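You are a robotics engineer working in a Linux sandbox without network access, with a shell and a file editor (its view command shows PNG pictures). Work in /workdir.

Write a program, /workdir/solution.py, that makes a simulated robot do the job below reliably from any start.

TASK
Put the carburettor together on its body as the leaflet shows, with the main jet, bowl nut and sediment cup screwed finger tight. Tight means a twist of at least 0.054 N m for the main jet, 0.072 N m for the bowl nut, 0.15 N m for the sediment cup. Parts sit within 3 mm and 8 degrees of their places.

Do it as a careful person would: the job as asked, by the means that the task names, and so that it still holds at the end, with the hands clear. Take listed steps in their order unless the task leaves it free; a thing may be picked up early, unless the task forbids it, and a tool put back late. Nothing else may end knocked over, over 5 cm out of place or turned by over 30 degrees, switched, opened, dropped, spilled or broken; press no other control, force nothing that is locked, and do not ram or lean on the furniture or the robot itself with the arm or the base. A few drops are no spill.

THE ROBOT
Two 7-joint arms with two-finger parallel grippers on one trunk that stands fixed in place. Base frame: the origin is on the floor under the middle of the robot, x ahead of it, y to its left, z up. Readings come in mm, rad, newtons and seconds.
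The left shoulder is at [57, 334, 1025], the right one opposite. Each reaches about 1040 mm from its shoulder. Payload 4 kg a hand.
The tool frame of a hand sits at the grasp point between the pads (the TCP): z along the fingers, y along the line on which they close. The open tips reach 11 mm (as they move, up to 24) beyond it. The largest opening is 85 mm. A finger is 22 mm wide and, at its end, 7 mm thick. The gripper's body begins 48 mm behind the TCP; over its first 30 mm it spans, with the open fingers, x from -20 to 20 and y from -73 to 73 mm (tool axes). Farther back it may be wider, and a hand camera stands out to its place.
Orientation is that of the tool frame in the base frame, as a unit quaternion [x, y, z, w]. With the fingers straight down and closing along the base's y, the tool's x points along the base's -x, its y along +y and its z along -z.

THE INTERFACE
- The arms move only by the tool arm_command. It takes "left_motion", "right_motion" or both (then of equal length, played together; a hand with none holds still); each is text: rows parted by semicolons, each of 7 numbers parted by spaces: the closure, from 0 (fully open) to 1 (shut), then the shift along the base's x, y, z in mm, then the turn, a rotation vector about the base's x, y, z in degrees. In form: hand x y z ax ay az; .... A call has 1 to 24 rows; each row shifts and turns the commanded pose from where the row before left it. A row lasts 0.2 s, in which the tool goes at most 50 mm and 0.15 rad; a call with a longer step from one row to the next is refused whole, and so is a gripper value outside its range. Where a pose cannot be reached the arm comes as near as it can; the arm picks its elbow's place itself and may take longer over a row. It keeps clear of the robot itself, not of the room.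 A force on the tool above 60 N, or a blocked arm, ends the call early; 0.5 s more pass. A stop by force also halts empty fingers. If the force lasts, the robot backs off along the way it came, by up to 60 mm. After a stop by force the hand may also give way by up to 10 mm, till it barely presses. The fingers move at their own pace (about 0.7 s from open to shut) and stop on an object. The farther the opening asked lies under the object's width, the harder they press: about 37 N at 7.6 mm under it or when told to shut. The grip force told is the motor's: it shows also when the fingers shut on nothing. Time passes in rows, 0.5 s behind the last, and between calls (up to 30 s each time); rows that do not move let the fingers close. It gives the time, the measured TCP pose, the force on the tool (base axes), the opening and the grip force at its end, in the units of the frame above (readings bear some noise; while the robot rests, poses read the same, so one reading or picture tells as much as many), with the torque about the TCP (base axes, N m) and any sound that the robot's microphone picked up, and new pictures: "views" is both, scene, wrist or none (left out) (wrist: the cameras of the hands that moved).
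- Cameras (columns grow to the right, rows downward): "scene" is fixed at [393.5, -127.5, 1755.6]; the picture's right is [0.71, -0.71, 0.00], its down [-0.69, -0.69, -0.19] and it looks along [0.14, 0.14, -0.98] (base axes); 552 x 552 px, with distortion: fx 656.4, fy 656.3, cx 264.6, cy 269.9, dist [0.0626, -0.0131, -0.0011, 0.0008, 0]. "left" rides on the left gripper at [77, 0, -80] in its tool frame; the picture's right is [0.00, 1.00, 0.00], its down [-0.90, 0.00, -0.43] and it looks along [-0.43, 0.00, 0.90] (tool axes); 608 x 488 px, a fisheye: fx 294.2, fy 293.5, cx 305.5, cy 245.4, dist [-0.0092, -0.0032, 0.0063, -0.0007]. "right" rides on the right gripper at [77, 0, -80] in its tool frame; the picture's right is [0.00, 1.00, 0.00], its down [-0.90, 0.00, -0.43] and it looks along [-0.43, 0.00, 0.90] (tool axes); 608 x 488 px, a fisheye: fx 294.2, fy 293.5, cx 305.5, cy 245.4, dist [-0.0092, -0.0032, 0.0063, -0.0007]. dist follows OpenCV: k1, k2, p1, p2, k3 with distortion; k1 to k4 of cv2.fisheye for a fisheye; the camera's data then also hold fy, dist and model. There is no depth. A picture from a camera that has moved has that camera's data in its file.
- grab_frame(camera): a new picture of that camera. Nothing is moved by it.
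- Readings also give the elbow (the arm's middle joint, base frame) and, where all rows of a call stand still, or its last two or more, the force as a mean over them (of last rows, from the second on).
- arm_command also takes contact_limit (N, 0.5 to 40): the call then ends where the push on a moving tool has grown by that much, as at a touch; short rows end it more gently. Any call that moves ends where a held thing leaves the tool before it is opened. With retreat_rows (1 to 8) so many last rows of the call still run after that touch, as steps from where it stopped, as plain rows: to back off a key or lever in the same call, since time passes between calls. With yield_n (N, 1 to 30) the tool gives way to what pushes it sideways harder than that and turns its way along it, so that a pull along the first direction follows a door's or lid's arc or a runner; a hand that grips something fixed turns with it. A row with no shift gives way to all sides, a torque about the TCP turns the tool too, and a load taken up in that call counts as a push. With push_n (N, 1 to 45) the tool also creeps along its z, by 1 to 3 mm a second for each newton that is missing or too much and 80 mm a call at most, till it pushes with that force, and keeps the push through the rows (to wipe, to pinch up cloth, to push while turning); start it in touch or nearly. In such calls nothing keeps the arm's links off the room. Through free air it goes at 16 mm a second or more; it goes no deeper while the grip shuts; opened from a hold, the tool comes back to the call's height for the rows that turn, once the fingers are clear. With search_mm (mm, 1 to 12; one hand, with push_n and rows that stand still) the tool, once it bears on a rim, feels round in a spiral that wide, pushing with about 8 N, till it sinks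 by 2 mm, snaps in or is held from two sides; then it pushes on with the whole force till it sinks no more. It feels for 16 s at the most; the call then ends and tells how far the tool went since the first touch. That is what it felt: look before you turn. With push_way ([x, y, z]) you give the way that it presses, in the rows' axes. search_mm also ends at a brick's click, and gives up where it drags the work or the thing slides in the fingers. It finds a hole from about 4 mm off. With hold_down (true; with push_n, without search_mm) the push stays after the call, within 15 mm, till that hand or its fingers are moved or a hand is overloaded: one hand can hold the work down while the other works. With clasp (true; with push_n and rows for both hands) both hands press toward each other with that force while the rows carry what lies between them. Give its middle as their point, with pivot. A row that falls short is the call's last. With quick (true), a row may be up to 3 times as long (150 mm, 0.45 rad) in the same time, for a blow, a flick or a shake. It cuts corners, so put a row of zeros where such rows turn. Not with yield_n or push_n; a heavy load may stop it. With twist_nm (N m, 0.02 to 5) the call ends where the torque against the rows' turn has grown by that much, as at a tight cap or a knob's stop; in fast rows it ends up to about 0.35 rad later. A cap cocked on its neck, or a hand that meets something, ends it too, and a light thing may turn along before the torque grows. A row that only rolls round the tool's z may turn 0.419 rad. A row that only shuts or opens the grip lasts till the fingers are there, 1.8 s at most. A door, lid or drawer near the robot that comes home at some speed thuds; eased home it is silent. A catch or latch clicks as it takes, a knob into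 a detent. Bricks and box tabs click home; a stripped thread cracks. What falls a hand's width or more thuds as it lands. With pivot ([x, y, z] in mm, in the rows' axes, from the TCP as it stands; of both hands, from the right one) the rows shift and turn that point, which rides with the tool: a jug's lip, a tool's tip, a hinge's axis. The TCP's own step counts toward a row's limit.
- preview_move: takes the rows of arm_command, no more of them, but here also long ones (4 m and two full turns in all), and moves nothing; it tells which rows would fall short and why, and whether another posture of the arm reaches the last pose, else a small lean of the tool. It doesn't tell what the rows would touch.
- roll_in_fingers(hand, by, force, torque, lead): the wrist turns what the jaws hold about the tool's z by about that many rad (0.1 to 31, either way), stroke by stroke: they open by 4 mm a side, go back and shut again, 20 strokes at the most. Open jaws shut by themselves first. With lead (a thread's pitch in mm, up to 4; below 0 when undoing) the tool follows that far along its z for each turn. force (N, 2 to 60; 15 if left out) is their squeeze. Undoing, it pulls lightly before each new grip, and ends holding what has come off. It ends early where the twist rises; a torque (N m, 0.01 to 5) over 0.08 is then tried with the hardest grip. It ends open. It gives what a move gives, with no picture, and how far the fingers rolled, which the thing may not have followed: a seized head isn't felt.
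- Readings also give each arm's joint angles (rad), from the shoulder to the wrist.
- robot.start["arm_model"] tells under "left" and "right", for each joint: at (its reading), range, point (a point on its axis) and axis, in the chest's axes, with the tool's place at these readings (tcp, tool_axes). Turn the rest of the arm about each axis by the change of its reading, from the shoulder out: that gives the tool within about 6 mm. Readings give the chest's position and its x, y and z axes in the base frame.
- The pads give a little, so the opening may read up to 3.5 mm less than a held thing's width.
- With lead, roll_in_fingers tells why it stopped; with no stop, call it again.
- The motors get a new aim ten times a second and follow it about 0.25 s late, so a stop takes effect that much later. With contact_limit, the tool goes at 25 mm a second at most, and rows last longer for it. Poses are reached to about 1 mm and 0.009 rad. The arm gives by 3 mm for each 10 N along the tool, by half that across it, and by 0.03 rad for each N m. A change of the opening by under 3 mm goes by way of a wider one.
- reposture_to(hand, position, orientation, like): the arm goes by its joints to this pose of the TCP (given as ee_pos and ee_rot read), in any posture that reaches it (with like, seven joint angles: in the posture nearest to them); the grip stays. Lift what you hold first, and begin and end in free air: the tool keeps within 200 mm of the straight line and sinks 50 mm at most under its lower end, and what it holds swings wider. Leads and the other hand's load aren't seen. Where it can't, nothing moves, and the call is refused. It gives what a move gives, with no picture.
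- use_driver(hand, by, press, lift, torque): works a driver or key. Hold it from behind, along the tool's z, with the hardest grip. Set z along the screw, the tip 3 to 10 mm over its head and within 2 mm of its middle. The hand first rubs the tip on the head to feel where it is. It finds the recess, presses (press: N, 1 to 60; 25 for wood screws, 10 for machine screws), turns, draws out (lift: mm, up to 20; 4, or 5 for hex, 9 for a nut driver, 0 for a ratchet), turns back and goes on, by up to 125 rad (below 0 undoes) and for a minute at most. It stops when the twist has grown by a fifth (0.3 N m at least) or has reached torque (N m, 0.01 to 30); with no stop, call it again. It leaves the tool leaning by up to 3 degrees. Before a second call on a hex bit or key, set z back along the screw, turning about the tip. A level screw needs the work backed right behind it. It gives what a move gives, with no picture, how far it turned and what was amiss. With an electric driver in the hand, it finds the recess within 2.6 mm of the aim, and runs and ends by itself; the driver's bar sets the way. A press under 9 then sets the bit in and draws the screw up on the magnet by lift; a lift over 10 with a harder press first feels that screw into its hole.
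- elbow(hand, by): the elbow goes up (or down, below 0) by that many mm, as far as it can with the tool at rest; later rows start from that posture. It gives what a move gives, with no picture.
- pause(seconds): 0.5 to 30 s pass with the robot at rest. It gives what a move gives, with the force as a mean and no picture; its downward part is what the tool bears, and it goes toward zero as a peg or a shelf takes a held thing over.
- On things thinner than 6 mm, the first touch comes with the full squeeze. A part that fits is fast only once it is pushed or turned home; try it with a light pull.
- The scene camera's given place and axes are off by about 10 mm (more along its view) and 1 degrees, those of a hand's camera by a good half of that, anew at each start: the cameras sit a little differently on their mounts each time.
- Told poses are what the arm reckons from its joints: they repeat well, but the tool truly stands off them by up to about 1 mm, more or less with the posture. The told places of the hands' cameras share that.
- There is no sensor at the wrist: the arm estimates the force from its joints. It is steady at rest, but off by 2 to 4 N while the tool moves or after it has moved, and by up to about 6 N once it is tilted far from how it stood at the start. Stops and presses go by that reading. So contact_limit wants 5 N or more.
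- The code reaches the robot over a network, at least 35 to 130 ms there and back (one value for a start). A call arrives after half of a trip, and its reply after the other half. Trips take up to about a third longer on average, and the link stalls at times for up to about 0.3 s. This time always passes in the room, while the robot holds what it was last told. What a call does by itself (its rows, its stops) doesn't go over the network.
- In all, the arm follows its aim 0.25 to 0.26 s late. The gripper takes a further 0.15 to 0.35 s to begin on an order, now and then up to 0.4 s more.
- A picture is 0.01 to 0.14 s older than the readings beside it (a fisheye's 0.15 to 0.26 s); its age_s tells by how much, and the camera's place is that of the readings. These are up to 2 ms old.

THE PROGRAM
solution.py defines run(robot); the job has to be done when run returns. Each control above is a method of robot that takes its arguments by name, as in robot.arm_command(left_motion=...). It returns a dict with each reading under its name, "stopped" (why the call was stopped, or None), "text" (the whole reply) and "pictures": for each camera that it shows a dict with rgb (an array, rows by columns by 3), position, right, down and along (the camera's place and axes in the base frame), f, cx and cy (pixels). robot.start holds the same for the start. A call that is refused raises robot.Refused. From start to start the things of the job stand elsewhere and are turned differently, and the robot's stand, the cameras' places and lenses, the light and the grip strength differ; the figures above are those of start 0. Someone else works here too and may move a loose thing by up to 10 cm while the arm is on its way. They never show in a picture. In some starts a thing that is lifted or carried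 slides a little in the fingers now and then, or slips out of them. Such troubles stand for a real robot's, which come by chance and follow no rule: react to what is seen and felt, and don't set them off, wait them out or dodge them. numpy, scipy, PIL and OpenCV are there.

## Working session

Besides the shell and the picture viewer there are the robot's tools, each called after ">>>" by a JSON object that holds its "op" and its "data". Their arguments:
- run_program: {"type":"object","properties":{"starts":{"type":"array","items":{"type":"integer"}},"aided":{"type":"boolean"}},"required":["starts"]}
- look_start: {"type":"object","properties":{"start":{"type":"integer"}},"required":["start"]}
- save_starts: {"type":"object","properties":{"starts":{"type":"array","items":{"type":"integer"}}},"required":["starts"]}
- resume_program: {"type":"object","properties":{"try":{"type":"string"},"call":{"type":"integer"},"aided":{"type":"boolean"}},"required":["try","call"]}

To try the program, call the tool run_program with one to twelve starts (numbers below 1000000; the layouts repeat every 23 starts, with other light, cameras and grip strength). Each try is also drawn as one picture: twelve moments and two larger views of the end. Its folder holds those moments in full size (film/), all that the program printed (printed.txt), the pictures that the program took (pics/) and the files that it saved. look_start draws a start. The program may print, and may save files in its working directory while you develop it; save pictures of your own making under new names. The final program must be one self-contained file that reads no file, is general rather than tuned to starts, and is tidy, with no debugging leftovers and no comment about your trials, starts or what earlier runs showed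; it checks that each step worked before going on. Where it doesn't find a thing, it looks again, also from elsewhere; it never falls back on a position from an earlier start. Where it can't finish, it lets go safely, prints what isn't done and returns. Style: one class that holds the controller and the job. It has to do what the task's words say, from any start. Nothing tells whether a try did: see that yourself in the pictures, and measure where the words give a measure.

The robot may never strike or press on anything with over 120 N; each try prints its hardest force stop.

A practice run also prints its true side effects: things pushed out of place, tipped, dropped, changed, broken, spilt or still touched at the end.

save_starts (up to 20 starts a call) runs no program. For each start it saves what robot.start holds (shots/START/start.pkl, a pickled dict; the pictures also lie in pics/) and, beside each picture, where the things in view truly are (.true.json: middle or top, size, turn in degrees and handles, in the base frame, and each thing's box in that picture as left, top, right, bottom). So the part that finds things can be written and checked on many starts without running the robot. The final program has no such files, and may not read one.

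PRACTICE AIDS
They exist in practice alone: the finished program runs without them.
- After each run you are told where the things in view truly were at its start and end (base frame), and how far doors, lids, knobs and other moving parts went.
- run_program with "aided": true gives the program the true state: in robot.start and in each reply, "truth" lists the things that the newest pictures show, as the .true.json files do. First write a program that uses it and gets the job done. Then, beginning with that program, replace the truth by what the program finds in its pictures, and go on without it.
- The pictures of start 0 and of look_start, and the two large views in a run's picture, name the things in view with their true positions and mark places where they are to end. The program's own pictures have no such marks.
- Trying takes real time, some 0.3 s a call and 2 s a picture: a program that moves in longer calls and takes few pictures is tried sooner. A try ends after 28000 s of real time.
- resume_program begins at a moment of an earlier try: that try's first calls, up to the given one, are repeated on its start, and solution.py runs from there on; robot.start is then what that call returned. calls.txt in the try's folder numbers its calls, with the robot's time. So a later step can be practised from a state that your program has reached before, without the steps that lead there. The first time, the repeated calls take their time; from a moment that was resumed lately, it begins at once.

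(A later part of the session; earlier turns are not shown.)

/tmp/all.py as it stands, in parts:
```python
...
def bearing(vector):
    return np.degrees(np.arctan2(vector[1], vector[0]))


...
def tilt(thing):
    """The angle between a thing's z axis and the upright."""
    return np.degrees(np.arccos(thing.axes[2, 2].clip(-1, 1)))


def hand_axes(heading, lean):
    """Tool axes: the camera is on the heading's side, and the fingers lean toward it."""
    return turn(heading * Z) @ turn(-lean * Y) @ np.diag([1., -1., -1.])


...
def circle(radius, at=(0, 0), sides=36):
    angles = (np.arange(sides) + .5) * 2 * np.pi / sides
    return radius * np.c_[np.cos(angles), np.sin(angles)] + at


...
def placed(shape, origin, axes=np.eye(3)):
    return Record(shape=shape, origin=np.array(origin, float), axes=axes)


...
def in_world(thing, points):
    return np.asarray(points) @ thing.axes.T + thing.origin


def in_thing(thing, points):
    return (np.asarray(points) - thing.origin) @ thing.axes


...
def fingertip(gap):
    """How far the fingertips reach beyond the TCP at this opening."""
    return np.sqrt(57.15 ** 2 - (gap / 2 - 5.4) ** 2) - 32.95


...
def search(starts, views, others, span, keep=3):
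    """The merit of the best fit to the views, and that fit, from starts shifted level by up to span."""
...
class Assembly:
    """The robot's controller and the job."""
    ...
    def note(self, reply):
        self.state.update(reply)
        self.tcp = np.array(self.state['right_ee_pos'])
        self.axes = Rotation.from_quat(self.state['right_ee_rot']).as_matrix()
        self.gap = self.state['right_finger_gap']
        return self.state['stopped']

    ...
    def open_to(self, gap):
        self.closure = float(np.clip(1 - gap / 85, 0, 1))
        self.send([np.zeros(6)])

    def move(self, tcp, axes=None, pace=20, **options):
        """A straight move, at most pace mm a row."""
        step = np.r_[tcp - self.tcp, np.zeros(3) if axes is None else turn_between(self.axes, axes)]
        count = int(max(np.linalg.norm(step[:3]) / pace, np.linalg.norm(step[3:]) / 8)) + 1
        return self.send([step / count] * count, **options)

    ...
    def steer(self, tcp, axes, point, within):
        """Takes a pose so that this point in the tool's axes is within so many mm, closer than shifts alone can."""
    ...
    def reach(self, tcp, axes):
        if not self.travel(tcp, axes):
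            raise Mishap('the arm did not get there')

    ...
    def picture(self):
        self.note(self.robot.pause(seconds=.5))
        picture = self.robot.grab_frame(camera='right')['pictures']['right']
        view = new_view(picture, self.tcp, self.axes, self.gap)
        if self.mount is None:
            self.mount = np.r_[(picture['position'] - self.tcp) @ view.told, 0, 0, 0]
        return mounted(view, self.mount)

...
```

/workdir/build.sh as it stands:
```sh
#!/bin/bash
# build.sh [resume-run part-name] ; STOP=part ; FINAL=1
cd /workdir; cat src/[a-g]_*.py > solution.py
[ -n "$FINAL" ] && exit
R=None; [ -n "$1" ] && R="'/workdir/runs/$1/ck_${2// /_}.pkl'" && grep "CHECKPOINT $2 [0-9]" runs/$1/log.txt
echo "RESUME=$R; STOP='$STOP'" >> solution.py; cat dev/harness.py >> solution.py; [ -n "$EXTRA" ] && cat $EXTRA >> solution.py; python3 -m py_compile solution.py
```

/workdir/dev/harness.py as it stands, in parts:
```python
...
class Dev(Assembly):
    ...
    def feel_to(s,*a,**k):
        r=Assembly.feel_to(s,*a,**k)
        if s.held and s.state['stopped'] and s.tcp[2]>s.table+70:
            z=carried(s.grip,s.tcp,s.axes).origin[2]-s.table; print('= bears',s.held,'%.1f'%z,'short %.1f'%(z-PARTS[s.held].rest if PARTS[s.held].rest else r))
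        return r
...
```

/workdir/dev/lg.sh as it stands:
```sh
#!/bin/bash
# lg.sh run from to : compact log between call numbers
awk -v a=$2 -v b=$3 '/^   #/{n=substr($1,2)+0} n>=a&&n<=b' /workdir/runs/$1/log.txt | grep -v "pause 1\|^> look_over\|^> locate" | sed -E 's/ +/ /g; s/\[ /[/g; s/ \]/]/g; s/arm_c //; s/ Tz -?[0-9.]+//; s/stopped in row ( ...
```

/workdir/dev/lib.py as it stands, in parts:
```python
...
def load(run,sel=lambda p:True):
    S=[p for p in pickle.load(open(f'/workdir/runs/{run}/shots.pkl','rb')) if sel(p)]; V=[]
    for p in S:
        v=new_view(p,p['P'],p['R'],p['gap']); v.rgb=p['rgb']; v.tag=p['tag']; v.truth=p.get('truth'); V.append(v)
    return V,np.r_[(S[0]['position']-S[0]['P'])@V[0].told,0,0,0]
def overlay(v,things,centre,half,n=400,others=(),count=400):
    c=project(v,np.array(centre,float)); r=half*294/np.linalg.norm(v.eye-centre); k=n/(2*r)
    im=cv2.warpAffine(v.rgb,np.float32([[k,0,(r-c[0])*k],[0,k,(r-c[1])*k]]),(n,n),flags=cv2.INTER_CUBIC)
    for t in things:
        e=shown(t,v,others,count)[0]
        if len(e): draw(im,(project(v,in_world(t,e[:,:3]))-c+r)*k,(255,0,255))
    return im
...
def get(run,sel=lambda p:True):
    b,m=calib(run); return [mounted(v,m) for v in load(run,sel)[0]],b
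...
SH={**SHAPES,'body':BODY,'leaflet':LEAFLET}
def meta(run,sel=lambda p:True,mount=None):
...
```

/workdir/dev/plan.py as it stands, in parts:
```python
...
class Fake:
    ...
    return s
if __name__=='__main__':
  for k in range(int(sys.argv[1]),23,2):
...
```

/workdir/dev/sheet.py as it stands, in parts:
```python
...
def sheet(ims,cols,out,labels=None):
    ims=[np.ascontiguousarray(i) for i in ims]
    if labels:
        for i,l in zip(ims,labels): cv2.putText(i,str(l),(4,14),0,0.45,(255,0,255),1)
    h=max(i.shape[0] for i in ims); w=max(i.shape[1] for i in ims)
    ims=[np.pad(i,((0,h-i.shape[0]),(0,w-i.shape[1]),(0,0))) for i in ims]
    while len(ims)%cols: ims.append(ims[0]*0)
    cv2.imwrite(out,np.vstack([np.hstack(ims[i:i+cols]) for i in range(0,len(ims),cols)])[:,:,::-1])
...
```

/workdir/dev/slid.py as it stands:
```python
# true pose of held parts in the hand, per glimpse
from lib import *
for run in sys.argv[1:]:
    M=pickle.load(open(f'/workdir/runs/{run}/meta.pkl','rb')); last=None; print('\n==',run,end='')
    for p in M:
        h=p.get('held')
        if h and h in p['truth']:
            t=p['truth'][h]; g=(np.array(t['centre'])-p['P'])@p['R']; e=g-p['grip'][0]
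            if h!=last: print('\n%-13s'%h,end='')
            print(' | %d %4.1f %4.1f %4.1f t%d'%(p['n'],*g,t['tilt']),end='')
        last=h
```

View /workdir/v/a.png

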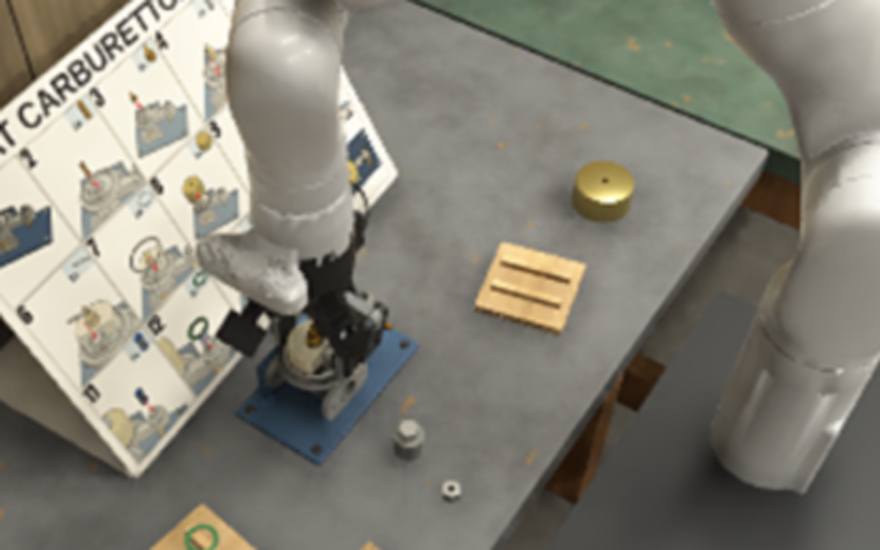

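```bash
cd /workdir && grep -H "= tamp" runs/037_*/log.txt | cut -c6-; cat > dev/x2.py <<'EOF'

MAXM=99
def tell(s,tag,name='bowl seal'):
    s.picture(); T=s.T.get(name); print('RESULT',tag,'gap',s.gap,T and (in_thing(s.things['body'],np.array(T['centre'],float)).round(1),T['tilt'],T.get('size')))
def xrun(s):
    s.note(s.robot.start); s.closure=1-s.gap/85; body=s.things['body']; s.things.pop('bowl seal',0)
    def at(height, gap): return in_world(body, (height + fingertip(gap)) * Z)
    tell(s,'released')
    for way in 0, 90:
        axes = hand_axes(bearing(body.axes[:, 1]) + way, 0)
        s.open_to(74); s.reach(at(110, 74), axes); tell(s,'above')
        s.move(at(72, 74), axes, pace=10); s.feel_to(at(60.7, 60), axes); tell(s,'down')
        s.open_to(59.5); tell(s,'shut')
        s.open_to(64); s.move(at(72, 64), axes, pace=6); tell(s,'up')
        s.open_to(55.5); s.steer(at(69, 55.5), axes, fingertip(55.5) * Z, .4)
        print('RESULT tamp %.1f'%(s.feel_to(at(59, 55.5), axes)+59)); tell(s,'tamped')
        s.move(at(110, 55.5), axes, pace=10); tell(s,'lifted')
Dev.run=xrun
EOF
EXTRA=dev/x2.py ./build.sh 037_start6 "bowl seal"
```

```text
037_start13/log.txt:= tamp 62.2
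037_start13/log.txt:= tamp 62.3
037_start2/log.txt:= tamp 62.5
037_start2/log.txt:= tamp 62.8
037_start20/log.txt:= tamp 62.2
037_start20/log.txt:= tamp 62.4
037_start4/log.txt:= tamp 62.6
037_start4/log.txt:= tamp 62.7
037_start6/log.txt:= tamp 61.4
037_start6/log.txt:= tamp 60.4
CHECKPOINT bowl seal 290 cpu 147 real 1002
```

>>> {"op": "resume_program", "data": {"try": "037_start6", "call": 320, "aided": true}}

```text
start 6: the program ran to its end; ended at 659 s after 50 calls; force stops 0; side effects: none; picture: runs/038_start6/film.png
truly, at the start (base frame, mm): emulsion tube middle [460.0, -152.0, 750.0], turned -150.0 degrees; float needle middle [323.0, -28.0, 750.0], turned 111.0 degrees; float middle [539.0, 125.0, 748.0], turned -71.0 degrees; hinge pin middle [272.0, -43.0, 755.0], turned -97.0 degrees; bowl seal middle [310.0, -364.0, 759.0], turned -76.0 degrees; float bowl middle [310.0, -504.0, 755.0], turned -171.0 degrees; fibre washer middle [401.0, 99.0, 761.0], turned -98.0 degrees; fuel strainer middle [239.0, 59.0, 751.0], turned 120.0 degrees; cup seal middle [390.0, 20.0, 761.0], turned -98.0 degrees; main jet middle [312.0, -243.0, 754.0], turned -101.0 degrees; bowl nut middle [254.0, -136.0, 745.0], turned 159.0 degrees; sediment cup middle [308.0, -154.0, 756.0], turned -167.0 degrees; carburettor leaflet middle [585.0, -203.0, 873.0], turned -87.0 degrees; seal board middle [310.0, -364.0, 749.0], turned -76.0 degrees; jet board middle [372.0, 83.0, 750.0], turned -98.0 degrees
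truly, at the end (base frame, mm): emulsion tube middle [405.0, -155.0, 804.0], turned -56.0 degrees; float needle middle [389.0, -155.0, 804.0], turned 53.0 degrees; float middle [405.0, -156.0, 814.0], turned -92.0 degrees; hinge pin middle [385.0, -155.0, 819.0], turned -91.0 degrees; bowl seal middle [456.0, -242.0, 745.0], turned 35.0 degrees; float bowl middle [310.0, -504.0, 755.0], turned -171.0 degrees; fibre washer middle [401.0, 99.0, 761.0], turned -98.0 degrees; fuel strainer middle [239.0, 59.0, 751.0], turned 120.0 degrees; cup seal middle [390.0, 20.0, 761.0], turned -98.0 degrees; main jet middle [405.0, -155.0, 829.0], turned -90.0 degrees; bowl nut middle [254.0, -136.0, 745.0], turned 159.0 degrees; sediment cup middle [308.0, -154.0, 756.0], turned -167.0 degrees; carburettor leaflet middle [585.0, -203.0, 873.0], turned -87.0 degrees; notched rest middle [271.0, -43.0, 747.0], turned -97.0 degrees; seal board middle [310.0, -364.0, 749.0], turned -76.0 degrees; jet board middle [372.0, 83.0, 750.0], turned -98.0 degrees
truly, parts that move: door lever turns from 0 (shut) to 40 (open) degrees: -0 at the start, -0 to -0 on the way, -0 at the end
```

```bash
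cd /workdir; grep RESULT runs/038_start6/log.txt; cd dev; cat > t2.py <<'EOF'
from lib import *
V=meta(sys.argv[1]); idx=[int(i) for i in sys.argv[2].split(',')]; half=float(sys.argv[3]) if len(sys.argv)>3 else 50
ims=[]
for i in idx:
    v=[u for u in V if u.n>=i][0] if i>=len(V) else V[i]
    c=v.p['P']+v.p['R']@[0,0,24]
    ims.append(overlay(v,[],c,half,330))
sheet(ims,min(4,len(ims)),'/workdir/v/a.png',idx)
EOF
python3 t2.py 038_start6 0,1,2,3,4,5,6,7 60
```

```text
RESULT released gap 7.9 (array([  3.4,  -1.2, 120.9]), 2, [59.0, 59.0, 2.0])
RESULT above gap 74.9 (array([87.4, 50.8,  4.9]), 173, [59.0, 59.0, 2.0])
RESULT down gap 74.9 (array([87.4, 50.8,  4.9]), 173, [59.0, 59.0, 2.0])
RESULT shut gap 59.8 (array([87.4, 50.8,  4.9]), 173, [59.0, 59.0, 2.0])
RESULT up gap 64.8 (array([87.4, 50.8,  4.9]), 173, [59.0, 59.0, 2.0])
RESULT tamp 60.5
RESULT tamped gap 56.2 (array([87.4, 50.8,  4.9]), 173, [59.0, 59.0, 2.0])
RESULT lifted gap 55.4 (array([87.4, 50.8,  4.9]), 173, [59.0, 59.0, 2.0])
RESULT above gap 74.9 (array([87.4, 50.8,  4.9]), 173, [59.0, 59.0, 2.0])
RESULT down gap 74.9 (array([87.4, 50.8,  4.9]), 173, [59.0, 59.0, 2.0])
RESULT shut gap 59.8 (array([87.4, 50.8,  4.9]), 173, [59.0, 59.0, 2.0])
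RESULT up gap 64.8 (array([87.4, 50.8,  4.9]), 173, [59.0, 59.0, 2.0])
RESULT tamp 60.6
RESULT tamped gap 56.2 (array([87.4, 50.8,  4.9]), 173, [59.0, 59.0, 2.0])
RESULT lifted gap 55.4 (array([87.4, 50.8,  4.9]), 173, [59.0, 59.0, 2.0])
```

```bash
cd /workdir && dev/lg.sh 037_start4 288 350 | head -60; cd dev; python3 t2.py 037_start4 299,303,306,309 70
```

```text
 #289 557 14 [388.9 -706.4 828.4] [-93.1 -9.9] F [0.1 0.1 0.2] g 59.6 0.0 
= fit 0.66 bowl seal at [389.69 -693.89 758.99] tilt 0 | err [0.7 0.1 -0.] true tilt 0
= choose_grasp bowl seal cost 16 direct True (array([-0. , 26.95, 20.91]), array([180., 0.]))
> pick bowl seal
 #292 570 5 [416. -688.5 804.1] [-78.8 0.] F [0.1 -1.5 -0.5] g 59.6 0.1 
 #293 572 1 [416.2 -688.6 804.3] [-78.8 0.] F [-0.6 -0.1 -0.4] g 15.5 0.0 
 #294 573 1 [416. -688.6 791.3] [-78.8 -0.1] F [-0.6 0.7 -0.5] g 15.5 0.1 
 #297 576 6 cl [416.1 -688.7 779.8] [-78.2 -0.2] F [0.2 -0.1 -0.2] g 15.5 0.1 
 #298 577 1 [416.1 -688.7 779.8] [-78.2 -0.2] F [0.7 0.5 0.1] g 4.4 32.6 
 #300 580 4 [416.3 -688.7 786.5] [-78.2 -0.2] F [-0.6 0.1 -1.6] g 4.4 32.1 
 #301 581 3 [416.1 -688.8 805.3] [-78.2 -0.3] F [-1.1 0.6 -2.] g 4.4 32.3 
= see_grip [0.02 26.96 20.05] [2.5 -0.7] merit 0.11 bowl seal at [389.39 -693.77 784.89] tilt 3 | err [1.4 0.2 -5.1] true tilt 0
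> insert bowl seal
 #304 585 13 [405. -477.8 868.1] [-0.5 2.7] F [0.1 -0.5 1.3] g 4.4 32.2 
= see_grip [0.02 26.95 13.09] [2.9 0.2] merit 0.39 bowl seal at [405.85 -504.82 854.98] tilt 0 | err [0.9 1.2 2.] true tilt 3
 #307 590 11 cl [405.4 -477.4 846.9] [0.1 3.] F [-1.2 -1.4 -0.3] g 4.4 31.9 
= see_grip [0.05 26.93 12.99] [2.9 0.1] merit 0.38 bowl seal at [406.02 -504.46 834.4] tilt 0 | err [1. 0.5 2.4] true tilt 3
 #310 593 4 cl [404.9 -477. 845.] [-0. 3.1] F [-1.3 -0.6 0.9] g 4.4 32.6 STOP4 the force on the tool change
= bears bowl seal 92.1 short 4.9
bowl seal: it met something over its seat
> recover
 #311 594 4 [404.8 -477.2 869.9] [0. 2.7] F [-0.2 -0.2 -1.7] g 4.4 32.1 
> set_down
 #312 599 17 [479.8 -171.4 778.6] [-69.2 2.9] F [-1.4 -0.5 0.9] g 4.4 32.3 
 #313 601 17 cl [480.4 -171.3 764.8] [-69.2 2.9] F [-0.2 -0.8 1.7] g 4.4 32.7 STOP10 the force on the tool change
While making room: it met something over the table
 #314 602 4 [480.7 -171. 789.6] [-69.2 2.9] F [0.1 -0.7 -2.5] g 4.4 32.4 
> set_down
 #315 604 5 [480.7 -213.7 779.3] [-74.9 2.8] F [-0.4 0.7 -0.2] g 4.4 32.4 
 #316 607 17 cl [480.9 -213.6 764.6] [-74.9 2.8] F [-0.9 0.1 0.8] g 4.4 32.3 STOP10 the force on the tool change
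While making room: it met something over the table
 #317 608 4 [480.4 -213.4 789.4] [-74.9 3.] F [-1. 0. -1.9] g 4.4 32.2 
> set_down
 #318 610 6 [482.5 -256.3 779.1] [-79.8 2.8] F [0.4 -0.6 -0.2] g 4.4 32.0 
 #319 613 17 cl [482.6 -256.3 764.8] [-79.8 2.8] F [-1. 0.2 1.9] g 4.4 32.4 STOP10 the force on the tool change
While making room: it met something over the table
 #320 614 4 [481.7 -256.6 789.4] [-79.8 2.8] F [0.4 -1.1 -1.6] g 4.4 32.5 
> set_down
 #321 616 7 [480.2 -171.2 778.6] [-69.7 2.9] F [0.9 0. 0.] g 4.4 32.1 
 #322 619 17 cl [480.8 -171.4 764.7] [-69.7 2.9] F [-0.4 -0.3 1.] g 4.4 31.9 STOP11 the force on the tool change
While making room: it met something over the table
 #323 620 4 [481.2 -171.5 789.5] [-69.7 2.9] F [-0.3 0. -2.6] g 4.4 32.1 
> set_down
 #324 622 4 [439.5 -169.9 779.3] [-67.1 3.1] F [1.8 -0.3 -0.4] g 4.4 32.2 
 #325 624 17 cl [439.4 -169.9 764.6] [-67.2 2.7] F [0.4 0.1 0.5] g 4.4 32.3 STOP10 the force on the tool change
While making room: it met something over the table
 #326 626 13 cl [439.4 -169.8 764.6] [-67.2 2.7] F [-0.3 0. 1.] g 4.4 32.5 STOP3 the force on the tool change
 #327 627 1 [439.4 -169.8 764.8] [-67.2 2.7] F [0. -0.8 -0.2] g 14.8 0.0 
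 #328 628 1 [439.4 -169.8 764.8] [-67.2 2.5] F [-0.4 -1. -0.2] g 60.7 0.0 
 #329 630 8 [414.5 -180.8 822.] [-22.1 0.5] F [1.3 -0.3 -2.] g 60.7 0.1 
 #332 635 14 [414.6 -180.8 821.9] [67.8 -0.2] F [0.2 0.4 -1.3] g 60.7 0.0 
= fit -0.53 seal board at [367.8 -265.66 739.96] tilt 0 | err [-21.2 428.3 -9.] true tilt 0
= fit 0.70 bowl seal at [415.16 -179.84 741.] tilt 0 | err [0.2 1.2 -0.] true tilt 0
= choose_grasp bowl seal cost 20 direct True (array([0. , -26.95, 23.91]), array([21., 0.]))
> pick bowl seal
 #335 640 8 [425.2 -204.8 785.4] [21.2 -0.3] F [-0.4 0.5 0.1] g 60.7 0.1 
 #336 641 1 [425.3 -204.7 786.4] [21.3 -0.] F [0.9 -0.5 -0.6] g 15.2 0.0 
 #337 642 1 [424.6 -205.4 773.7] [21.3 -0.1] F [-0.2 -0.7 1.3] g 15.2 0.1 
 #340 645 5 cl [425.5 -204.4 764.8] [21.8 -0.] F [-0.4 -0.3 0.3] g 15.2 0.1 
 #341 646 1 [425.1 -205.6 764.9] [21.7 -0.] F [0. 1.2 -0.3] g 15.2 0.0 
```

```bash
cd /workdir/dev && python3 slid.py 037_start2 037_start22 037_start4| grep "==\|^float  \|cup  \|pin\|needle\|tube\|bowl seal" | cut -c1-330; cd ..; dev/lg.sh 037_start2 353 420 q | cut -c1-130 | head -50
```

```text
== 037_start2
emulsion tube | 75  1.2  0.1 26.7 t1 | 78  0.5  0.0 26.3 t0 | 81  0.2  0.6 26.6 t1
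float needle  | 164  4.2 -0.0 28.3 t2 | 167  4.2  0.1 29.0 t1 | 170  4.2  0.4 28.5 t1
float         | 208  1.5  0.4 18.2 t0
float         | 232  0.1 -0.0 16.1 t0 | 235 -0.7 -0.2 16.5 t1 | 238 -0.2  0.2 16.7 t1 | 243 -0.2  0.4 16.4 t6 | 254 -0.7 -0.4 15.6 t4 | 260 -0.7  0.5 16.5 t7 | 265 -0.1  0.2 15.8 t8 | 280 -0.1  0.1 16.4 t8 | 287 -0.4  0.4 16.4 t9 | 299 -0.5 -0.4 15.5 t7
float         | 330  0.3 -0.4 16.7 t0 | 333 -0.4 -0.3 17.1 t0 | 336  0.3  0.5 17.0 t0
hinge pin     | 532  5.8 -0.1 20.1 t15 | 535  6.7  0.1 19.9 t15 | 538  6.8  0.1 19.6 t15 | 544  6.3  0.4 19.7 t15 | 557  6.2 -0.1 19.3 t16
bowl seal     | 587 -0.3 27.3 21.6 t0 | 590  0.4 27.4 22.3 t1 | 593  0.0 27.3 21.4 t1
sediment cup  | 922  0.8  0.0 17.3 t0 | 925 -0.2  0.3 24.2 t0 | 928 -0.1  0.1 23.5 t0 | 934  0.2  0.3 24.2 t0 | 942  0.7  0.5 24.4 t0
sediment cup  | 967  1.2  0.1 16.6 t0 | 970  0.4  0.1 17.0 t0 | 973  1.2  0.4 16.9 t0
== 037_start22
emulsion tube | 95  1.0 -0.6 25.6 t2 | 98  1.2  0.1 25.6 t1 | 101  0.8 -0.3 26.0 t1
float needle  | 172  3.8 -0.1 28.2 t1 | 175  3.7 -0.5 28.4 t1 | 178  3.2  0.0 28.1 t1
== 037_start4
emulsion tube | 77  0.1  0.9 25.5 t1
emulsion tube | 100  0.6  0.4 26.1 t1 | 103 -0.0  0.4 25.5 t1 | 106  0.1  0.4 25.9 t1
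float needle  | 194  2.6  1.1 28.6 t3 | 197  2.4  0.5 28.9 t4 | 200  2.6  0.7 28.5 t3
float         | 228  0.3  0.7 17.0 t0 | 231 -0.7  0.4 17.2 t0 | 234 -0.6  0.1 16.7 t0
hinge pin     | 267  5.8 -0.5 20.8 t15 | 270  4.8  0.7 20.8 t15 | 273  4.8  0.3 20.9 t15
bowl seal     | 303 -0.1 28.4 15.0 t0 | 306 -0.9 28.1 15.0 t3 | 309 -1.1 27.4 15.3 t3
bowl seal     | 349  0.0 -26.1 21.2 t2 | 352 -0.6 -27.2 21.6 t2 | 355  0.2 -26.5 20.8 t0
sediment cup  | 647 -0.8  0.6 16.4 t0 | 650 -0.3  0.1 16.1 t0 | 653 -0.3  0.0 16.3 t0
= fit -0.79 notched rest at [678.6 -87.36 739.86] tilt 0 | err [139.6 -74.4 -7.1] true tilt 0
= fit -0.57 notched rest at [700.9 -141.87 739.85] tilt 0 | err [161.9 -128.9 -7.1] true tilt 0
= fit -0.22 hinge pin at [779.48 -152.27 766.8] tilt 0 | err [239.5 -139.3 11.8] true tilt 15
= fit 0.00 hinge pin at [531.07 -21.37 754.92] tilt 0 | err [-8.9 -8.4 -0.1] true tilt 15
= fit 0.03 hinge pin at [678.75 -35.52 741.25] tilt 0 | err [138.8 -22.5 -13.7] true tilt 15
= fit 0.10 hinge pin at [813.77 -139.28 741.25] tilt 0 | err [273.8 -126.3 -13.8] true tilt 15
= fit 0.13 hinge pin at [832.66 -203.99 741.25] tilt 0 | err [292.7 -191. -13.7] true tilt 15
= fit 0.14 hinge pin at [788.92 -338.84 741.25] tilt 0 | err [248.9 -325.8 -13.8] true tilt 15
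= fit 0.16 hinge pin at [712.45 -191.92 741.25] tilt 0 | err [172.5 -178.9 -13.8] true tilt 15
= fit 0.14 hinge pin at [744.62 -288.31 741.25] tilt 0 | err [204.6 -275.3 -13.8] true tilt 15
= fit 0.20 hinge pin at [847.82 -33.26 770.82] tilt 0 | err [307.8 -20.3 15.8] true tilt 15
= fit 0.14 hinge pin at [855.71 -30.38 741.25] tilt 0 | err [315.7 -17.4 -13.7] true tilt 15
= fit 0.00 hinge pin at [527.07 -25.37 754.92] tilt 0 | err [-12.9 -12.4 -0.1] true tilt 15
= fit 0.12 hinge pin at [820.32 -130.6 741.25] tilt 0 | err [280.3 -117.6 -13.8] true tilt 15
= fit 0.17 hinge pin at [831.72 -23.61 769.5] tilt 0 | err [291.7 -10.6 14.5] true tilt 15
= fit 0.13 hinge pin at [833.13 -208.32 741.25] tilt 0 | err [293.1 -195.3 -13.8] true tilt 15
= fit 0.09 hinge pin at [945.78 -197.44 741.24] tilt 0 | err [405.8 -184.4 -13.8] true tilt 15
= fit -0.84 hinge pin at [543.98 -124.8 741.26] tilt 0 | err [4. -111.8 -13.7] true tilt 15
= fit -0.85 hinge pin at [791.44 -362.16 741.25] tilt 0 | err [251.4 -349.2 -13.8] true tilt 15
= fit 0.09 hinge pin at [969.02 -288.88 741.25] tilt 0 | err [429. -275.9 -13.7] true tilt 15
= fit 0.13 hinge pin at [800.63 -210.41 741.25] tilt 0 | err [260.6 -197.4 -13.7] true tilt 15
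= fit 0.23 hinge pin at [821.61 -13.02 769.5] tilt 0 | err [281.6 -0. 14.5] true tilt 15
= fit -0.53 notched rest at [706.92 -123.06 739.85] tilt 0 | err [167.9 -110.1 -7.1] true tilt 0
= fit 0.12 hinge pin at [831.85 -213.39 741.25] tilt 0 | err [291.8 -200.4 -13.8] true tilt 15
= fit 0.12 hinge pin at [528.6 -40.57 745.9] tilt 0 | err [-11.4 -27.6 -9.1] true tilt 15
= fit 0.25 hinge pin at [689.74 25.81 823.1] tilt 0 | err [149.7 38.8 68.1] true tilt 15
= fit 0.41 notched rest at [539.09 -13.55 739.86] tilt 0 | err [0.1 -0.5 -7.1] true tilt 0
= fit -1.06 notched rest at [505.77 171.73 739.86] tilt 0 | err [-33.2 184.7 -7.1] true tilt 0
= fit -0.80 notched rest at [668.96 -129.7 739.86] tilt 0 | err [130. -116.7 -7.1] true tilt 0
= fit -0.64 notched rest at [579.06 159.75 739.86] tilt 0 | err [40.1 172.7 -7.1] true tilt 0
= fit -0.66 notched rest at [689.46 -80.22 739.85] tilt 0 | err [150.5 -67.2 -7.1] true tilt 0
= fit -0.87 notched rest at [575.53 126.39 739.86] tilt 0 | err [36.5 139.4 -7.1] true tilt 0
= fit -0.63 notched rest at [523.28 221.51 739.86] tilt 0 | err [-15.7 234.5 -7.1] true tilt 0
= fit -1.03 notched rest at [461.75 199.09 739.86] tilt 0 | err [-77.3 212.1 -7.1] true tilt 0
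= fit 0.27 hinge pin at [689.3 29.49 823.09] tilt 0 | err [149.3 42.5 68.1] true tilt 15
= choose_grasp hinge pin cost inf direct None None
hinge pin: the hand cannot get at it
> recover
= fit 0.28 hinge pin at [689.72 30.28 823.1] tilt 0 | err [149.7 43.3 68.1] true tilt 15
= choose_grasp hinge pin cost inf direct None None
hinge pin: the hand cannot get at it
> recover
= fit 0.26 hinge pin at [689.19 29.3 823.09] tilt 0 | err [149.2 42.3 68.1] true tilt 15
= choose_grasp hinge pin cost inf direct None None
hinge pin: the hand cannot get at it
> recover
= fit 0.14 hinge pin at [697.47 20.19 821.3] tilt 0 | err [157.5 33.2 66.3] true tilt 15
```

```bash
cd /workdir && grep -n "notched rest\|hinge pin" runs/037_start2/log.txt | head -8 | cut -c1-150; dev/lg.sh 037_start2 352 362 | cut -c1-130 | head -14;  dev/lg.sh 037_start2 228 246 | cut -c1-150; cd dev; python3 t2.py 037_start2 232,235,238,243,356,359,925,922 50
```

```text
60:= fit 0.48 notched rest at [539.07 -13.37 739.92] tilt 0 | err [ 0.1 -0.4 -7.1] true tilt 0
61:= fit -0.80 notched rest at [ 670.13 -119.35  739.86] tilt 0 | err [ 131.1 -106.3   -7.1] true tilt 0
62:= fit -0.81 notched rest at [676.37 -92.19 739.85] tilt 0 | err [137.4 -79.2  -7.1] true tilt 0
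63:= fit -1.06 notched rest at [503.37 188.4  739.86] tilt 0 | err [-35.6 201.4  -7.1] true tilt 0
64:= fit -0.89 notched rest at [522.03 147.19 739.86] tilt 0 | err [-17.  160.2  -7.1] true tilt 0
65:= fit -0.94 notched rest at [522.84 171.46 739.85] tilt 0 | err [-16.2 184.5  -7.1] true tilt 0
66:= fit -0.70 notched rest at [581.95 159.22 739.86] tilt 0 | err [ 42.9 172.2  -7.1] true tilt 0
67:= fit -0.89 notched rest at [551.23 119.2  739.86] tilt 0 | err [ 12.2 132.2  -7.1] true tilt 0
SEAT float 0.50 stuck 0.50 (array([-0.07, -0.2 , 0.38]), 2) | true (array([-0.34, -0.38, 0.14]), 0)
CHECKPOINT hinge pin 353 cpu 171 real 1128
 #354 618 1 [681.9 23.4 882.5] [105.7 9.9] F [0.7 -0.3 -0.3] g 60.1 0.1 
 #355 621 8 [771. -172.9 810.7] [58.2 10.1] F [0. 1.3 -0.1] g 60.1 0.1 
 #358 625 14 [766.9 -154.7 809.8] [-32.1 10.2] F [0.8 0.8 -0.9] g 59.6 0.0 
= fit -0.79 notched rest at [678.6 -87.36 739.86] tilt 0 | err [139.6 -74.4 -7.1] true tilt 0
= fit -0.57 notched rest at [700.9 -141.87 739.85] tilt 0 | err [161.9 -128.9 -7.1] true tilt 0
= fit -0.22 hinge pin at [779.48 -152.27 766.8] tilt 0 | err [239.5 -139.3 11.8] true tilt 15
 #361 632 8 [751.3 -168. 887.8] [13.3 10.3] F [0.6 1.2 0.4] g 59.6 0.0 
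= fit 0.00 hinge pin at [531.07 -21.37 754.92] tilt 0 | err [-8.9 -8.4 -0.1] true tilt 15
= fit 0.03 hinge pin at [678.75 -35.52 741.25] tilt 0 | err [138.8 -22.5 -13.7] true tilt 15
= fit 0.10 hinge pin at [813.77 -139.28 741.25] tilt 0 | err [273.8 -126.3 -13.8] true tilt 15
= fit 0.13 hinge pin at [832.66 -203.99 741.25] tilt 0 | err [292.7 -191. -13.7] true tilt 15
= fit 0.14 hinge pin at [788.92 -338.84 741.25] tilt 0 | err [248.9 -325.8 -13.8] true tilt 15
 #229 456 4 [358.6 143. 770.4] [35.8 2.1] F [-0.3 1.8 -1.5] g 45.5 18.8 
 #230 457 3 [358.7 143. 789.7] [35.8 2.1] F [0.3 0.7 -1.1] g 45.5 18.8 
= see_grip [0.23 0.1 16.82] [2.1 -0.] merit 0.55 float at [359.23 143.02 772.3] tilt 0 | err [0.2 0. -0.7] true tilt 0
> insert float
 #233 463 16 [677.2 34. 876.7] [65.7 2.1] F [-0.4 0.9 0.9] g 45.1 14.4 
= see_grip [0.19 0.1 16.82] [2. -0.] merit 0.26 float at [677.66 34.68 859.7] tilt 0 | err [0.7 0.7 -0.3] true tilt 1
 #236 466 7 cl [678.6 34.7 862.5] [65.7 2.1] F [0.1 1.6 -0.7] g 45.1 15.3 
= see_grip [0.15 0.11 16.81] [2. -0.] merit 0.28 float at [679.05 35.34 845.91] tilt 0 | err [0. 0.3 -0.1] true tilt 1
 #239 469 4 cl [678.1 34.6 856.2] [66.2 2.1] F [0.9 0.9 -0.7] g 45.1 14.7 
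 #240 473 14 cl [678.8 34.8 836.5] [66.2 2.1] F [-1.1 0.9 0.4] g 45.1 14.4 STOP14 the force on the tool change
= bears float 79.8 short 5.8
 #241 474 6 [678.5 34.8 856.5] [66.2 2.1] F [-0.2 0.1 -1.6] g 45.1 14.2 
= see_grip [0.14 0.1 16.81] [2.1 -0.] merit 0.25 float at [678.88 35.39 839.61] tilt 0 | err [-0.1 0.4 -0.4] true tilt 6
 #244 477 1 cl [677.1 33.9 856.5] [65.7 2.1] F [-0.4 0.2 -1.2] g 45.1 14.2 
 #245 478 1 [678.5 34. 855.] [65.7 2.1] F [-0.6 0.8 -1.2] g 45.1 13.8 
 #246 478 1 [678.3 34.1 856.3] [65.8 2.1] F [-0.8 0.5 -1.6] g 45.1 13.7 
```

View /workdir/v/a.png

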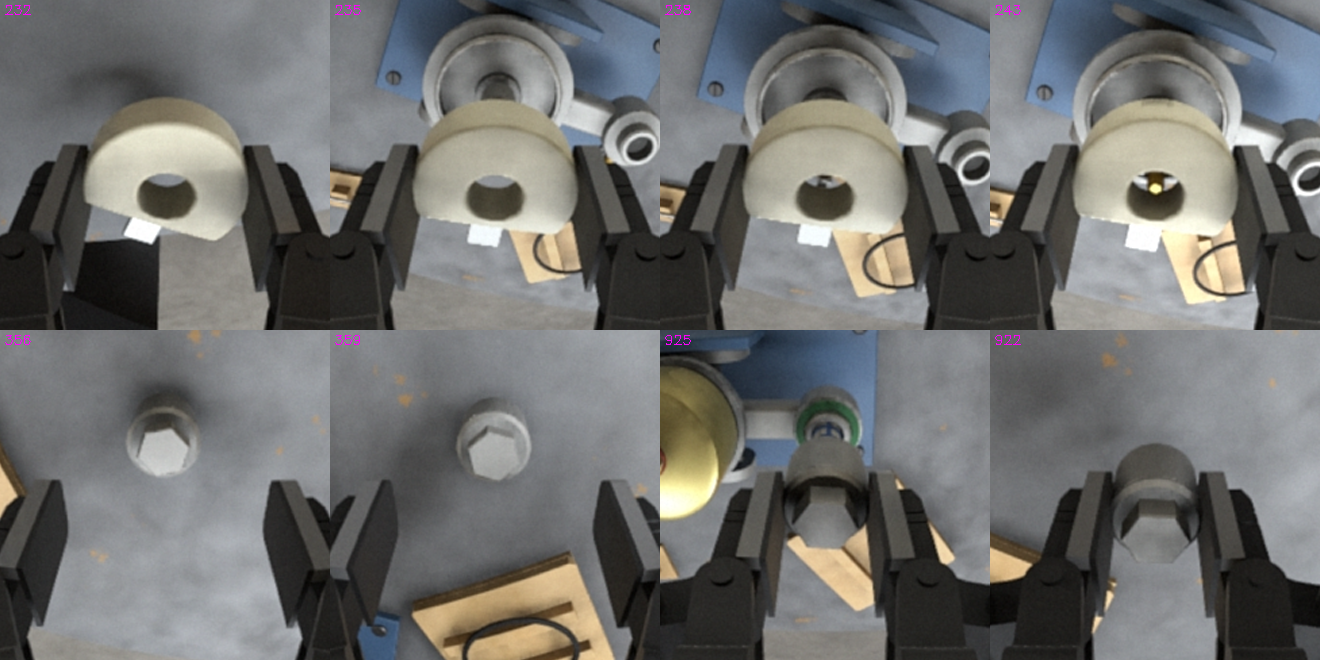

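```bash
cd /workdir && grep "^= fit.*hinge pin" runs/037_start2/log.txt | head -10 | cut -c1-150; for r in runs/03[3-7]_*; do echo -n "${r#runs/} "; awk '/= survey/{exit} /^= fit.*(hinge pin|fibre|cup seal|bowl seal)/{print}' $r/log.txt | awk '{if(!($4 in s)){s[$4]=1; printf "%s:%s ",$4,$3}}'; echo; done | column -c 200
```

```text
= fit 0.20 hinge pin at [539.76 -14.11 754.91] tilt 0 | err [-0.2 -1.1 -0.1] true tilt 15
= fit 0.16 hinge pin at [602.2  209.57 741.24] tilt 0 | err [ 62.2 222.6 -13.8] true tilt 15
= fit 0.25 hinge pin at [ 777.25 -161.45  741.26] tilt 0 | err [ 237.3 -148.4  -13.7] true tilt 15
= fit -0.22 hinge pin at [ 779.48 -152.27  766.8 ] tilt 0 | err [ 239.5 -139.3   11.8] true tilt 15
= fit 0.00 hinge pin at [531.07 -21.37 754.92] tilt 0 | err [-8.9 -8.4 -0.1] true tilt 15
= fit 0.03 hinge pin at [678.75 -35.52 741.25] tilt 0 | err [138.8 -22.5 -13.7] true tilt 15
= fit 0.10 hinge pin at [ 813.77 -139.28  741.25] tilt 0 | err [ 273.8 -126.3  -13.8] true tilt 15
= fit 0.13 hinge pin at [ 832.66 -203.99  741.25] tilt 0 | err [ 292.7 -191.   -13.7] true tilt 15
= fit 0.14 hinge pin at [ 788.92 -338.84  741.25] tilt 0 | err [ 248.9 -325.8  -13.8] true tilt 15
= fit 0.16 hinge pin at [ 712.45 -191.92  741.25] tilt 0 | err [ 172.5 -178.9  -13.8] true tilt 15bash: column: command not found
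```

```bash
cd /workdir && dev/lg.sh 037_start22 60 95 q | cut -c1-150 | head -20; echo ...; dev/lg.sh 037_start22 168 200 | cut -c1-150 | head -40
```

```text
= fit 0.36 tube at [394.62 70.73 749.78] tilt 0 | err [-0.4 -0.3 -0.2] true tilt 0
= choose_grasp tube cost 0 direct True (array([0. , 0. , 26.15]), array([50., 0.]))
> pick tube
 #68 129 9 cl [394.5 69.9 775.9] [47.3 0.] F [0.4 -0.7 -0.3] g 16.4 0.0 
tube: it slipped out of the fingers
> recover
= fit 0.37 tube at [393.58 71.26 749.76] tilt 0 | err [-0.4 0.3 -0.2] true tilt 0
= choose_grasp tube cost 0 direct True (array([0. , 0. , 26.15]), array([60., 0.]))
> pick tube
 #88 155 8 cl [394. 71.9 775.2] [61.8 -0.1] F [1.7 -0.8 -0.5] g 17.2 0.0 
= see_grip [0.57 -0.02 26.05] [0. 0.] merit 0.21 tube at [393.3 71.35 774.55] tilt 0 | err [0.3 -0.7 -0.4] true tilt 2
> insert tube
...
 #169 376 4 [597.4 15.5 784.4] [30.6 -0.1] F [1.3 -0.5 -0.5] g 5.6 30.1 
 #170 377 3 [597.8 16.2 803.6] [30.6 -0.3] F [0.7 0.2 0.2] g 5.6 30.0 
= see_grip [3.98 -0.06 28.45] [-0.2 0.] merit 0.35 needle at [601.21 18.03 774.73] tilt 0 | err [0.2 0. -0.3] true tilt 1
> insert needle
 #173 381 11 [664.9 -50. 868.4] [45.1 -0.1] F [0. 0.1 0.] g 5.6 30.1 
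= see_grip [3.91 -0.08 28.44] [-0.2 0.] merit 0.36 needle at [667.45 -47.09 839.95] tilt 0 | err [0.4 -0.1 -0.1] true tilt 1
 #176 385 8 cl [665.7 -48.2 854.8] [45.1 -0.1] F [-0.1 -0.9 0.7] g 5.6 29.9 
= see_grip [3.91 -0.07 28.44] [-0.2 0.] merit 0.09 needle at [668.46 -45.4 826.65] tilt 0 | err [0.5 0.6 -0.4] true tilt 1
 #179 388 4 cl [665.1 -49.4 847.] [44.6 -0.1] F [0.7 1.1 -0.4] g 5.6 30.0 
 #180 388 1 [665.1 -49.4 846.9] [44.6 0.2] F [1.1 0.1 0.4] g 5.6 30.0 
 #181 389 1 [665.9 -49.5 848.] [44.6 0.1] F [0.9 0.7 -0.5] g 5.6 29.2 
 #182 390 1 [665.3 -48.8 847.9] [44.7 0.3] F [1. -0.4 -0.4] g 5.6 29.9 
 #183 391 1 [665.6 -49.4 847.2] [44.7 -0.2] F [1.4 0.5 -0.8] g 5.6 30.0 
 #184 392 1 [665.9 -49.2 848.4] [44.6 0.3] F [1.5 -0.2 0.7] g 5.6 29.6 
 #185 392 1 [665.8 -48.9 847.3] [44.7 0.3] F [0.1 1. 0.1] g 5.6 30.0 
 #186 393 1 [665.2 -49. 846.7] [44.7 -0.7] F [0.7 0.9 2.2] g 5.6 29.5 
 #187 394 1 [665. -48.8 847.8] [44.7 -0.6] F [-0.2 0.3 0.4] g 5.6 30.1 
 #188 395 1 [665.9 -49.3 847.4] [44.7 0.1] F [1.1 1.5 -1.] g 5.6 30.4 
 #189 395 1 [664.8 -49.4 847.7] [44.7 -0.1] F [0.3 -0.4 -0.7] g 5.6 29.8 
 #190 396 1 [666.1 -48.6 847.3] [44.7 -0.] F [0.7 -0.9 -1.3] g 5.6 30.1 
 #191 397 1 [666.1 -48. 848.] [44.7 -1.2] F [-0.9 -0.1 -0.8] g 5.6 30.3 
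 #192 398 1 [665.9 -50. 847.] [44.6 -1.2] F [0.7 1.1 -0.2] g 5.6 29.6 
 #193 399 1 [664.9 -48.6 847.7] [44.7 -1.2] F [0. 0.2 0.4] g 5.6 29.8 
 #194 400 1 [664.9 -48.6 848.] [44.6 -1.2] F [0.5 -0.4 -0.9] g 10.0 0.2 
 #195 402 6 [665.3 -48.3 883.2] [44.7 -1.2] F [1.1 0.2 -0.4] g 10.0 0.0 
> seated needle
 #196 405 12 [644.9 -38.8 868.9] [-20. 20.] F [2.6 -0.2 0.2] g 10.0 0.1 
 #199 411 15 [663.8 -58. 872.7] [70.1 10.4] F [-1.3 -0.5 -0.6] g 10.0 0.0 
SEAT needle -0.05 stuck -0.06 (array([-0.06, -0.05, 8.79]), 3) | true (array([6.84, 3.34, 3.24]), 116)
```

```bash
cd /workdir && python3 - <<'EOF'
import glob,re,collections
C=collections.defaultdict(list)
for f in sorted(glob.glob('runs/03[2-7]_*/log.txt')):
    L=open(f).read().split('\n'); part=None
    for i,l in enumerate(L):
        if l.startswith('> insert'): part=l[9:]
        if l.startswith(('> seated','> screw','> recover')): part=None
        if part and l.startswith('= see_grip') and ' cl ' in L[i+1]:
            n=0
            while re.match(r'\s+#\d+ \d+ arm_c 1  \[',L[i+2+n]) and abs(float(re.search(r' g (\S+)',L[i+2+n])[1])-float(re.search(r' g (\S+)',L[i+1])[1]))<1: n+=1
            if not L[i+2].strip().split()[2].startswith('pause'): C[part].append(n)
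for k,v in C.items(): print(k,sorted(v))
EOF
dev/lg.sh 037_start22 68 73
```

```text
emulsion tube [0, 0, 0, 0, 0, 0, 1, 1, 1, 1, 1, 1, 1, 1, 2, 2, 2, 2, 2, 2, 2, 2, 3, 3, 3, 3, 4, 4, 5, 6, 6, 7, 7, 7, 8, 8]
main jet [0, 0, 0, 0, 0, 0, 1, 1, 1, 1, 1, 1, 1, 1, 1, 1, 2, 2, 3, 4, 7, 7, 8, 11]
float needle [0, 0, 0, 0, 1, 1, 1, 1, 2, 3, 3, 3, 3, 4, 4, 4, 5, 5, 5, 7, 9, 14]
float [0, 0, 0, 0, 0, 0, 0, 0, 0, 0, 0, 0, 0, 1, 1, 1, 1, 1, 1, 1, 1, 2, 2, 2, 3, 3, 4, 4, 4, 6, 6, 7, 7, 10]
hinge pin [0, 0, 0, 0, 0, 0, 0, 0, 0, 0, 1, 1, 1, 1, 1, 1, 1, 1, 1, 1, 1, 2, 2, 3, 3, 5, 6, 7, 8]
bowl seal [0, 0, 0, 0, 0, 0, 0, 0, 0, 0, 0, 1, 1, 1, 2, 2, 2, 3, 6]
float bowl [0, 0, 0, 0, 0, 0, 0, 1, 2, 2, 2, 2, 2, 3, 3, 3, 4, 5, 6, 7, 10, 14]
fibre washer [0, 0, 0, 0, 0, 0, 1, 1, 2, 2, 3, 3, 6, 7, 9, 10]
bowl nut [0, 0, 0, 0, 0, 1, 1, 1, 2, 2, 2, 2, 3, 3, 3, 3]
fuel strainer [0, 0, 0, 0, 0, 0, 0, 0, 1, 1, 1, 2, 2, 4, 5, 12]
cup seal [6, 6, 6, 7, 7, 7, 7, 8, 8, 8, 9, 9, 9, 11, 12, 16]
sediment cup [0, 0, 0, 0, 0, 0, 0, 0, 0, 1, 1, 1, 1, 1, 3, 3, 4, 5, 6]
 #68 129 9 cl [394.5 69.9 775.9] [47.3 0.] F [0.4 -0.7 -0.3] g 16.4 0.0 
 #69 130 1 [395.7 70.8 776.] [47.3 0.] F [-0.2 -0.2 -0.8] g 16.4 0.1 
 #70 131 1 [395.7 70.8 776.] [47.3 0.] F [0.3 -0.1 -1.] g 6.0 29.7 
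 #72 133 4 [395.4 70.4 781.9] [47.3 0.] F [1.4 -0.1 -1.2] g 6.0 30.2 
 #73 134 3 [395.1 70.7 800.9] [47.3 0.] F [-0.1 -0.9 -0.5] g 0.0 26.0 
tube: it slipped out of the fingers
> recover
```

```bash
cd /workdir/dev && dev=1; grep "^= fit.*needle" ../runs/037_start21/log.txt | head -14 | tail -5 | cut -c1-150; cat > t4.py <<'EOF'
from plan import *
def state(run,n):
    k=int(run.split('start')[1])%23; s=Assembly(Fake(k)); M=pickle.load(open(f'/workdir/runs/{run}/meta.pkl','rb'))
    p=[p for p in M if p['n']>=n][0]; s.things={k:placed(SH[k],*t) for k,t in p['things'].items()}; s.table=s.things['body'].origin[2]; s.mount=p['mount']
    s.tcp,s.axes,s.gap=p['P'],p['R'],p['gap']
    return s,p
def topview(s,centre,half=100,n=500,extra=()):
    im=np.full((n,n,3),255,np.uint8)
    for name,t in [*s.things.items(),*extra]:
        P=in_world(t,t.shape.points); u=((centre[:2]-P[:,:2])[:,::-1]/half+1)*n/2
        for a,z in sorted(zip(map(tuple,u),P[:,2]),key=lambda o:o[1]):
            if 0<=a[0]<n and 0<=a[1]<n: c=int(np.clip((z-740)*8,0,255)); cv2.circle(im,(int(a[0]),int(a[1])),1,(c,0,255-c),-1)
        u=((centre[:2]-t.origin[:2])[::-1]/half+1)*n/2; cv2.putText(im,name,(int(u[0]),int(u[1])),0,.4,(0,140,0))
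    return im
if __name__=='__main__':
    ims=[]
    for run,n in ('037_start21',179),('037_start18',130),('037_start18',150):
        s,p=state(run,n); name=p['part']; t=s.things.get(name); print(run,p['n'],name,t and (t.origin,tilt(t),in_thing(s.things['body'],t.origin)),p['truth'][name])
        ims.append(topview(s,np.array(p['truth'][name]['centre']),80,440))
    sheet(ims,3,'/workdir/v/a.png')
EOF
python3 t4.py
```

```text
= fit 0.13 float needle at [ 518.84 -615.51  750.14] tilt 0 | err [ 182.8 -288.5    7.1] true tilt 90
= fit 0.17 float needle at [ 335.83 -329.71  742.84] tilt 90 | err [-0.2 -2.7 -0.2] true tilt 90
= fit -0.81 float needle at [ 250.3  -200.04  750.15] tilt 0 | err [-85.7 127.    7.2] true tilt 90
= fit 0.09 float needle at [ 522.48 -557.01  750.15] tilt 0 | err [ 186.5 -230.     7.2] true tilt 90
= fit 0.08 float needle at [ 479.39 -813.14  742.83] tilt 90 | err [ 143.4 -486.1   -0.2] true tilt 90
037_start21 180 float needle (array([ 336.25, -327.61,  742.85]), np.float64(89.99999999999999), array([-127.32, -118.78,    2.69])) {'name': 'float needle', 'centre': [336.0, -327.0, 743.0], 'size': [6.0, 6.0, 20.0], 'yaw': -1.0, 'tilt': 90, 'foot_top_z': [739.0, 746.0]}
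037_start18 130 emulsion tube (array([ 591.37, -328.66,  743.25]), np.float64(89.99999999999999), array([-76.63,  86.19,   2.89])) {'name': 'emulsion tube', 'centre': [592.0, -328.0, 743.0], 'size': [6.0, 6.0, 20.0], 'yaw': -5.0, 'tilt': 90, 'foot_top_z': [739.0, 747.0]}
037_start18 154 emulsion tube None {'name': 'emulsion tube', 'centre': [592.0, -328.0, 743.0], 'size': [6.0, 6.0, 20.0], 'yaw': -5.0, 'tilt': 90, 'foot_top_z': [739.0, 747.0]}
```

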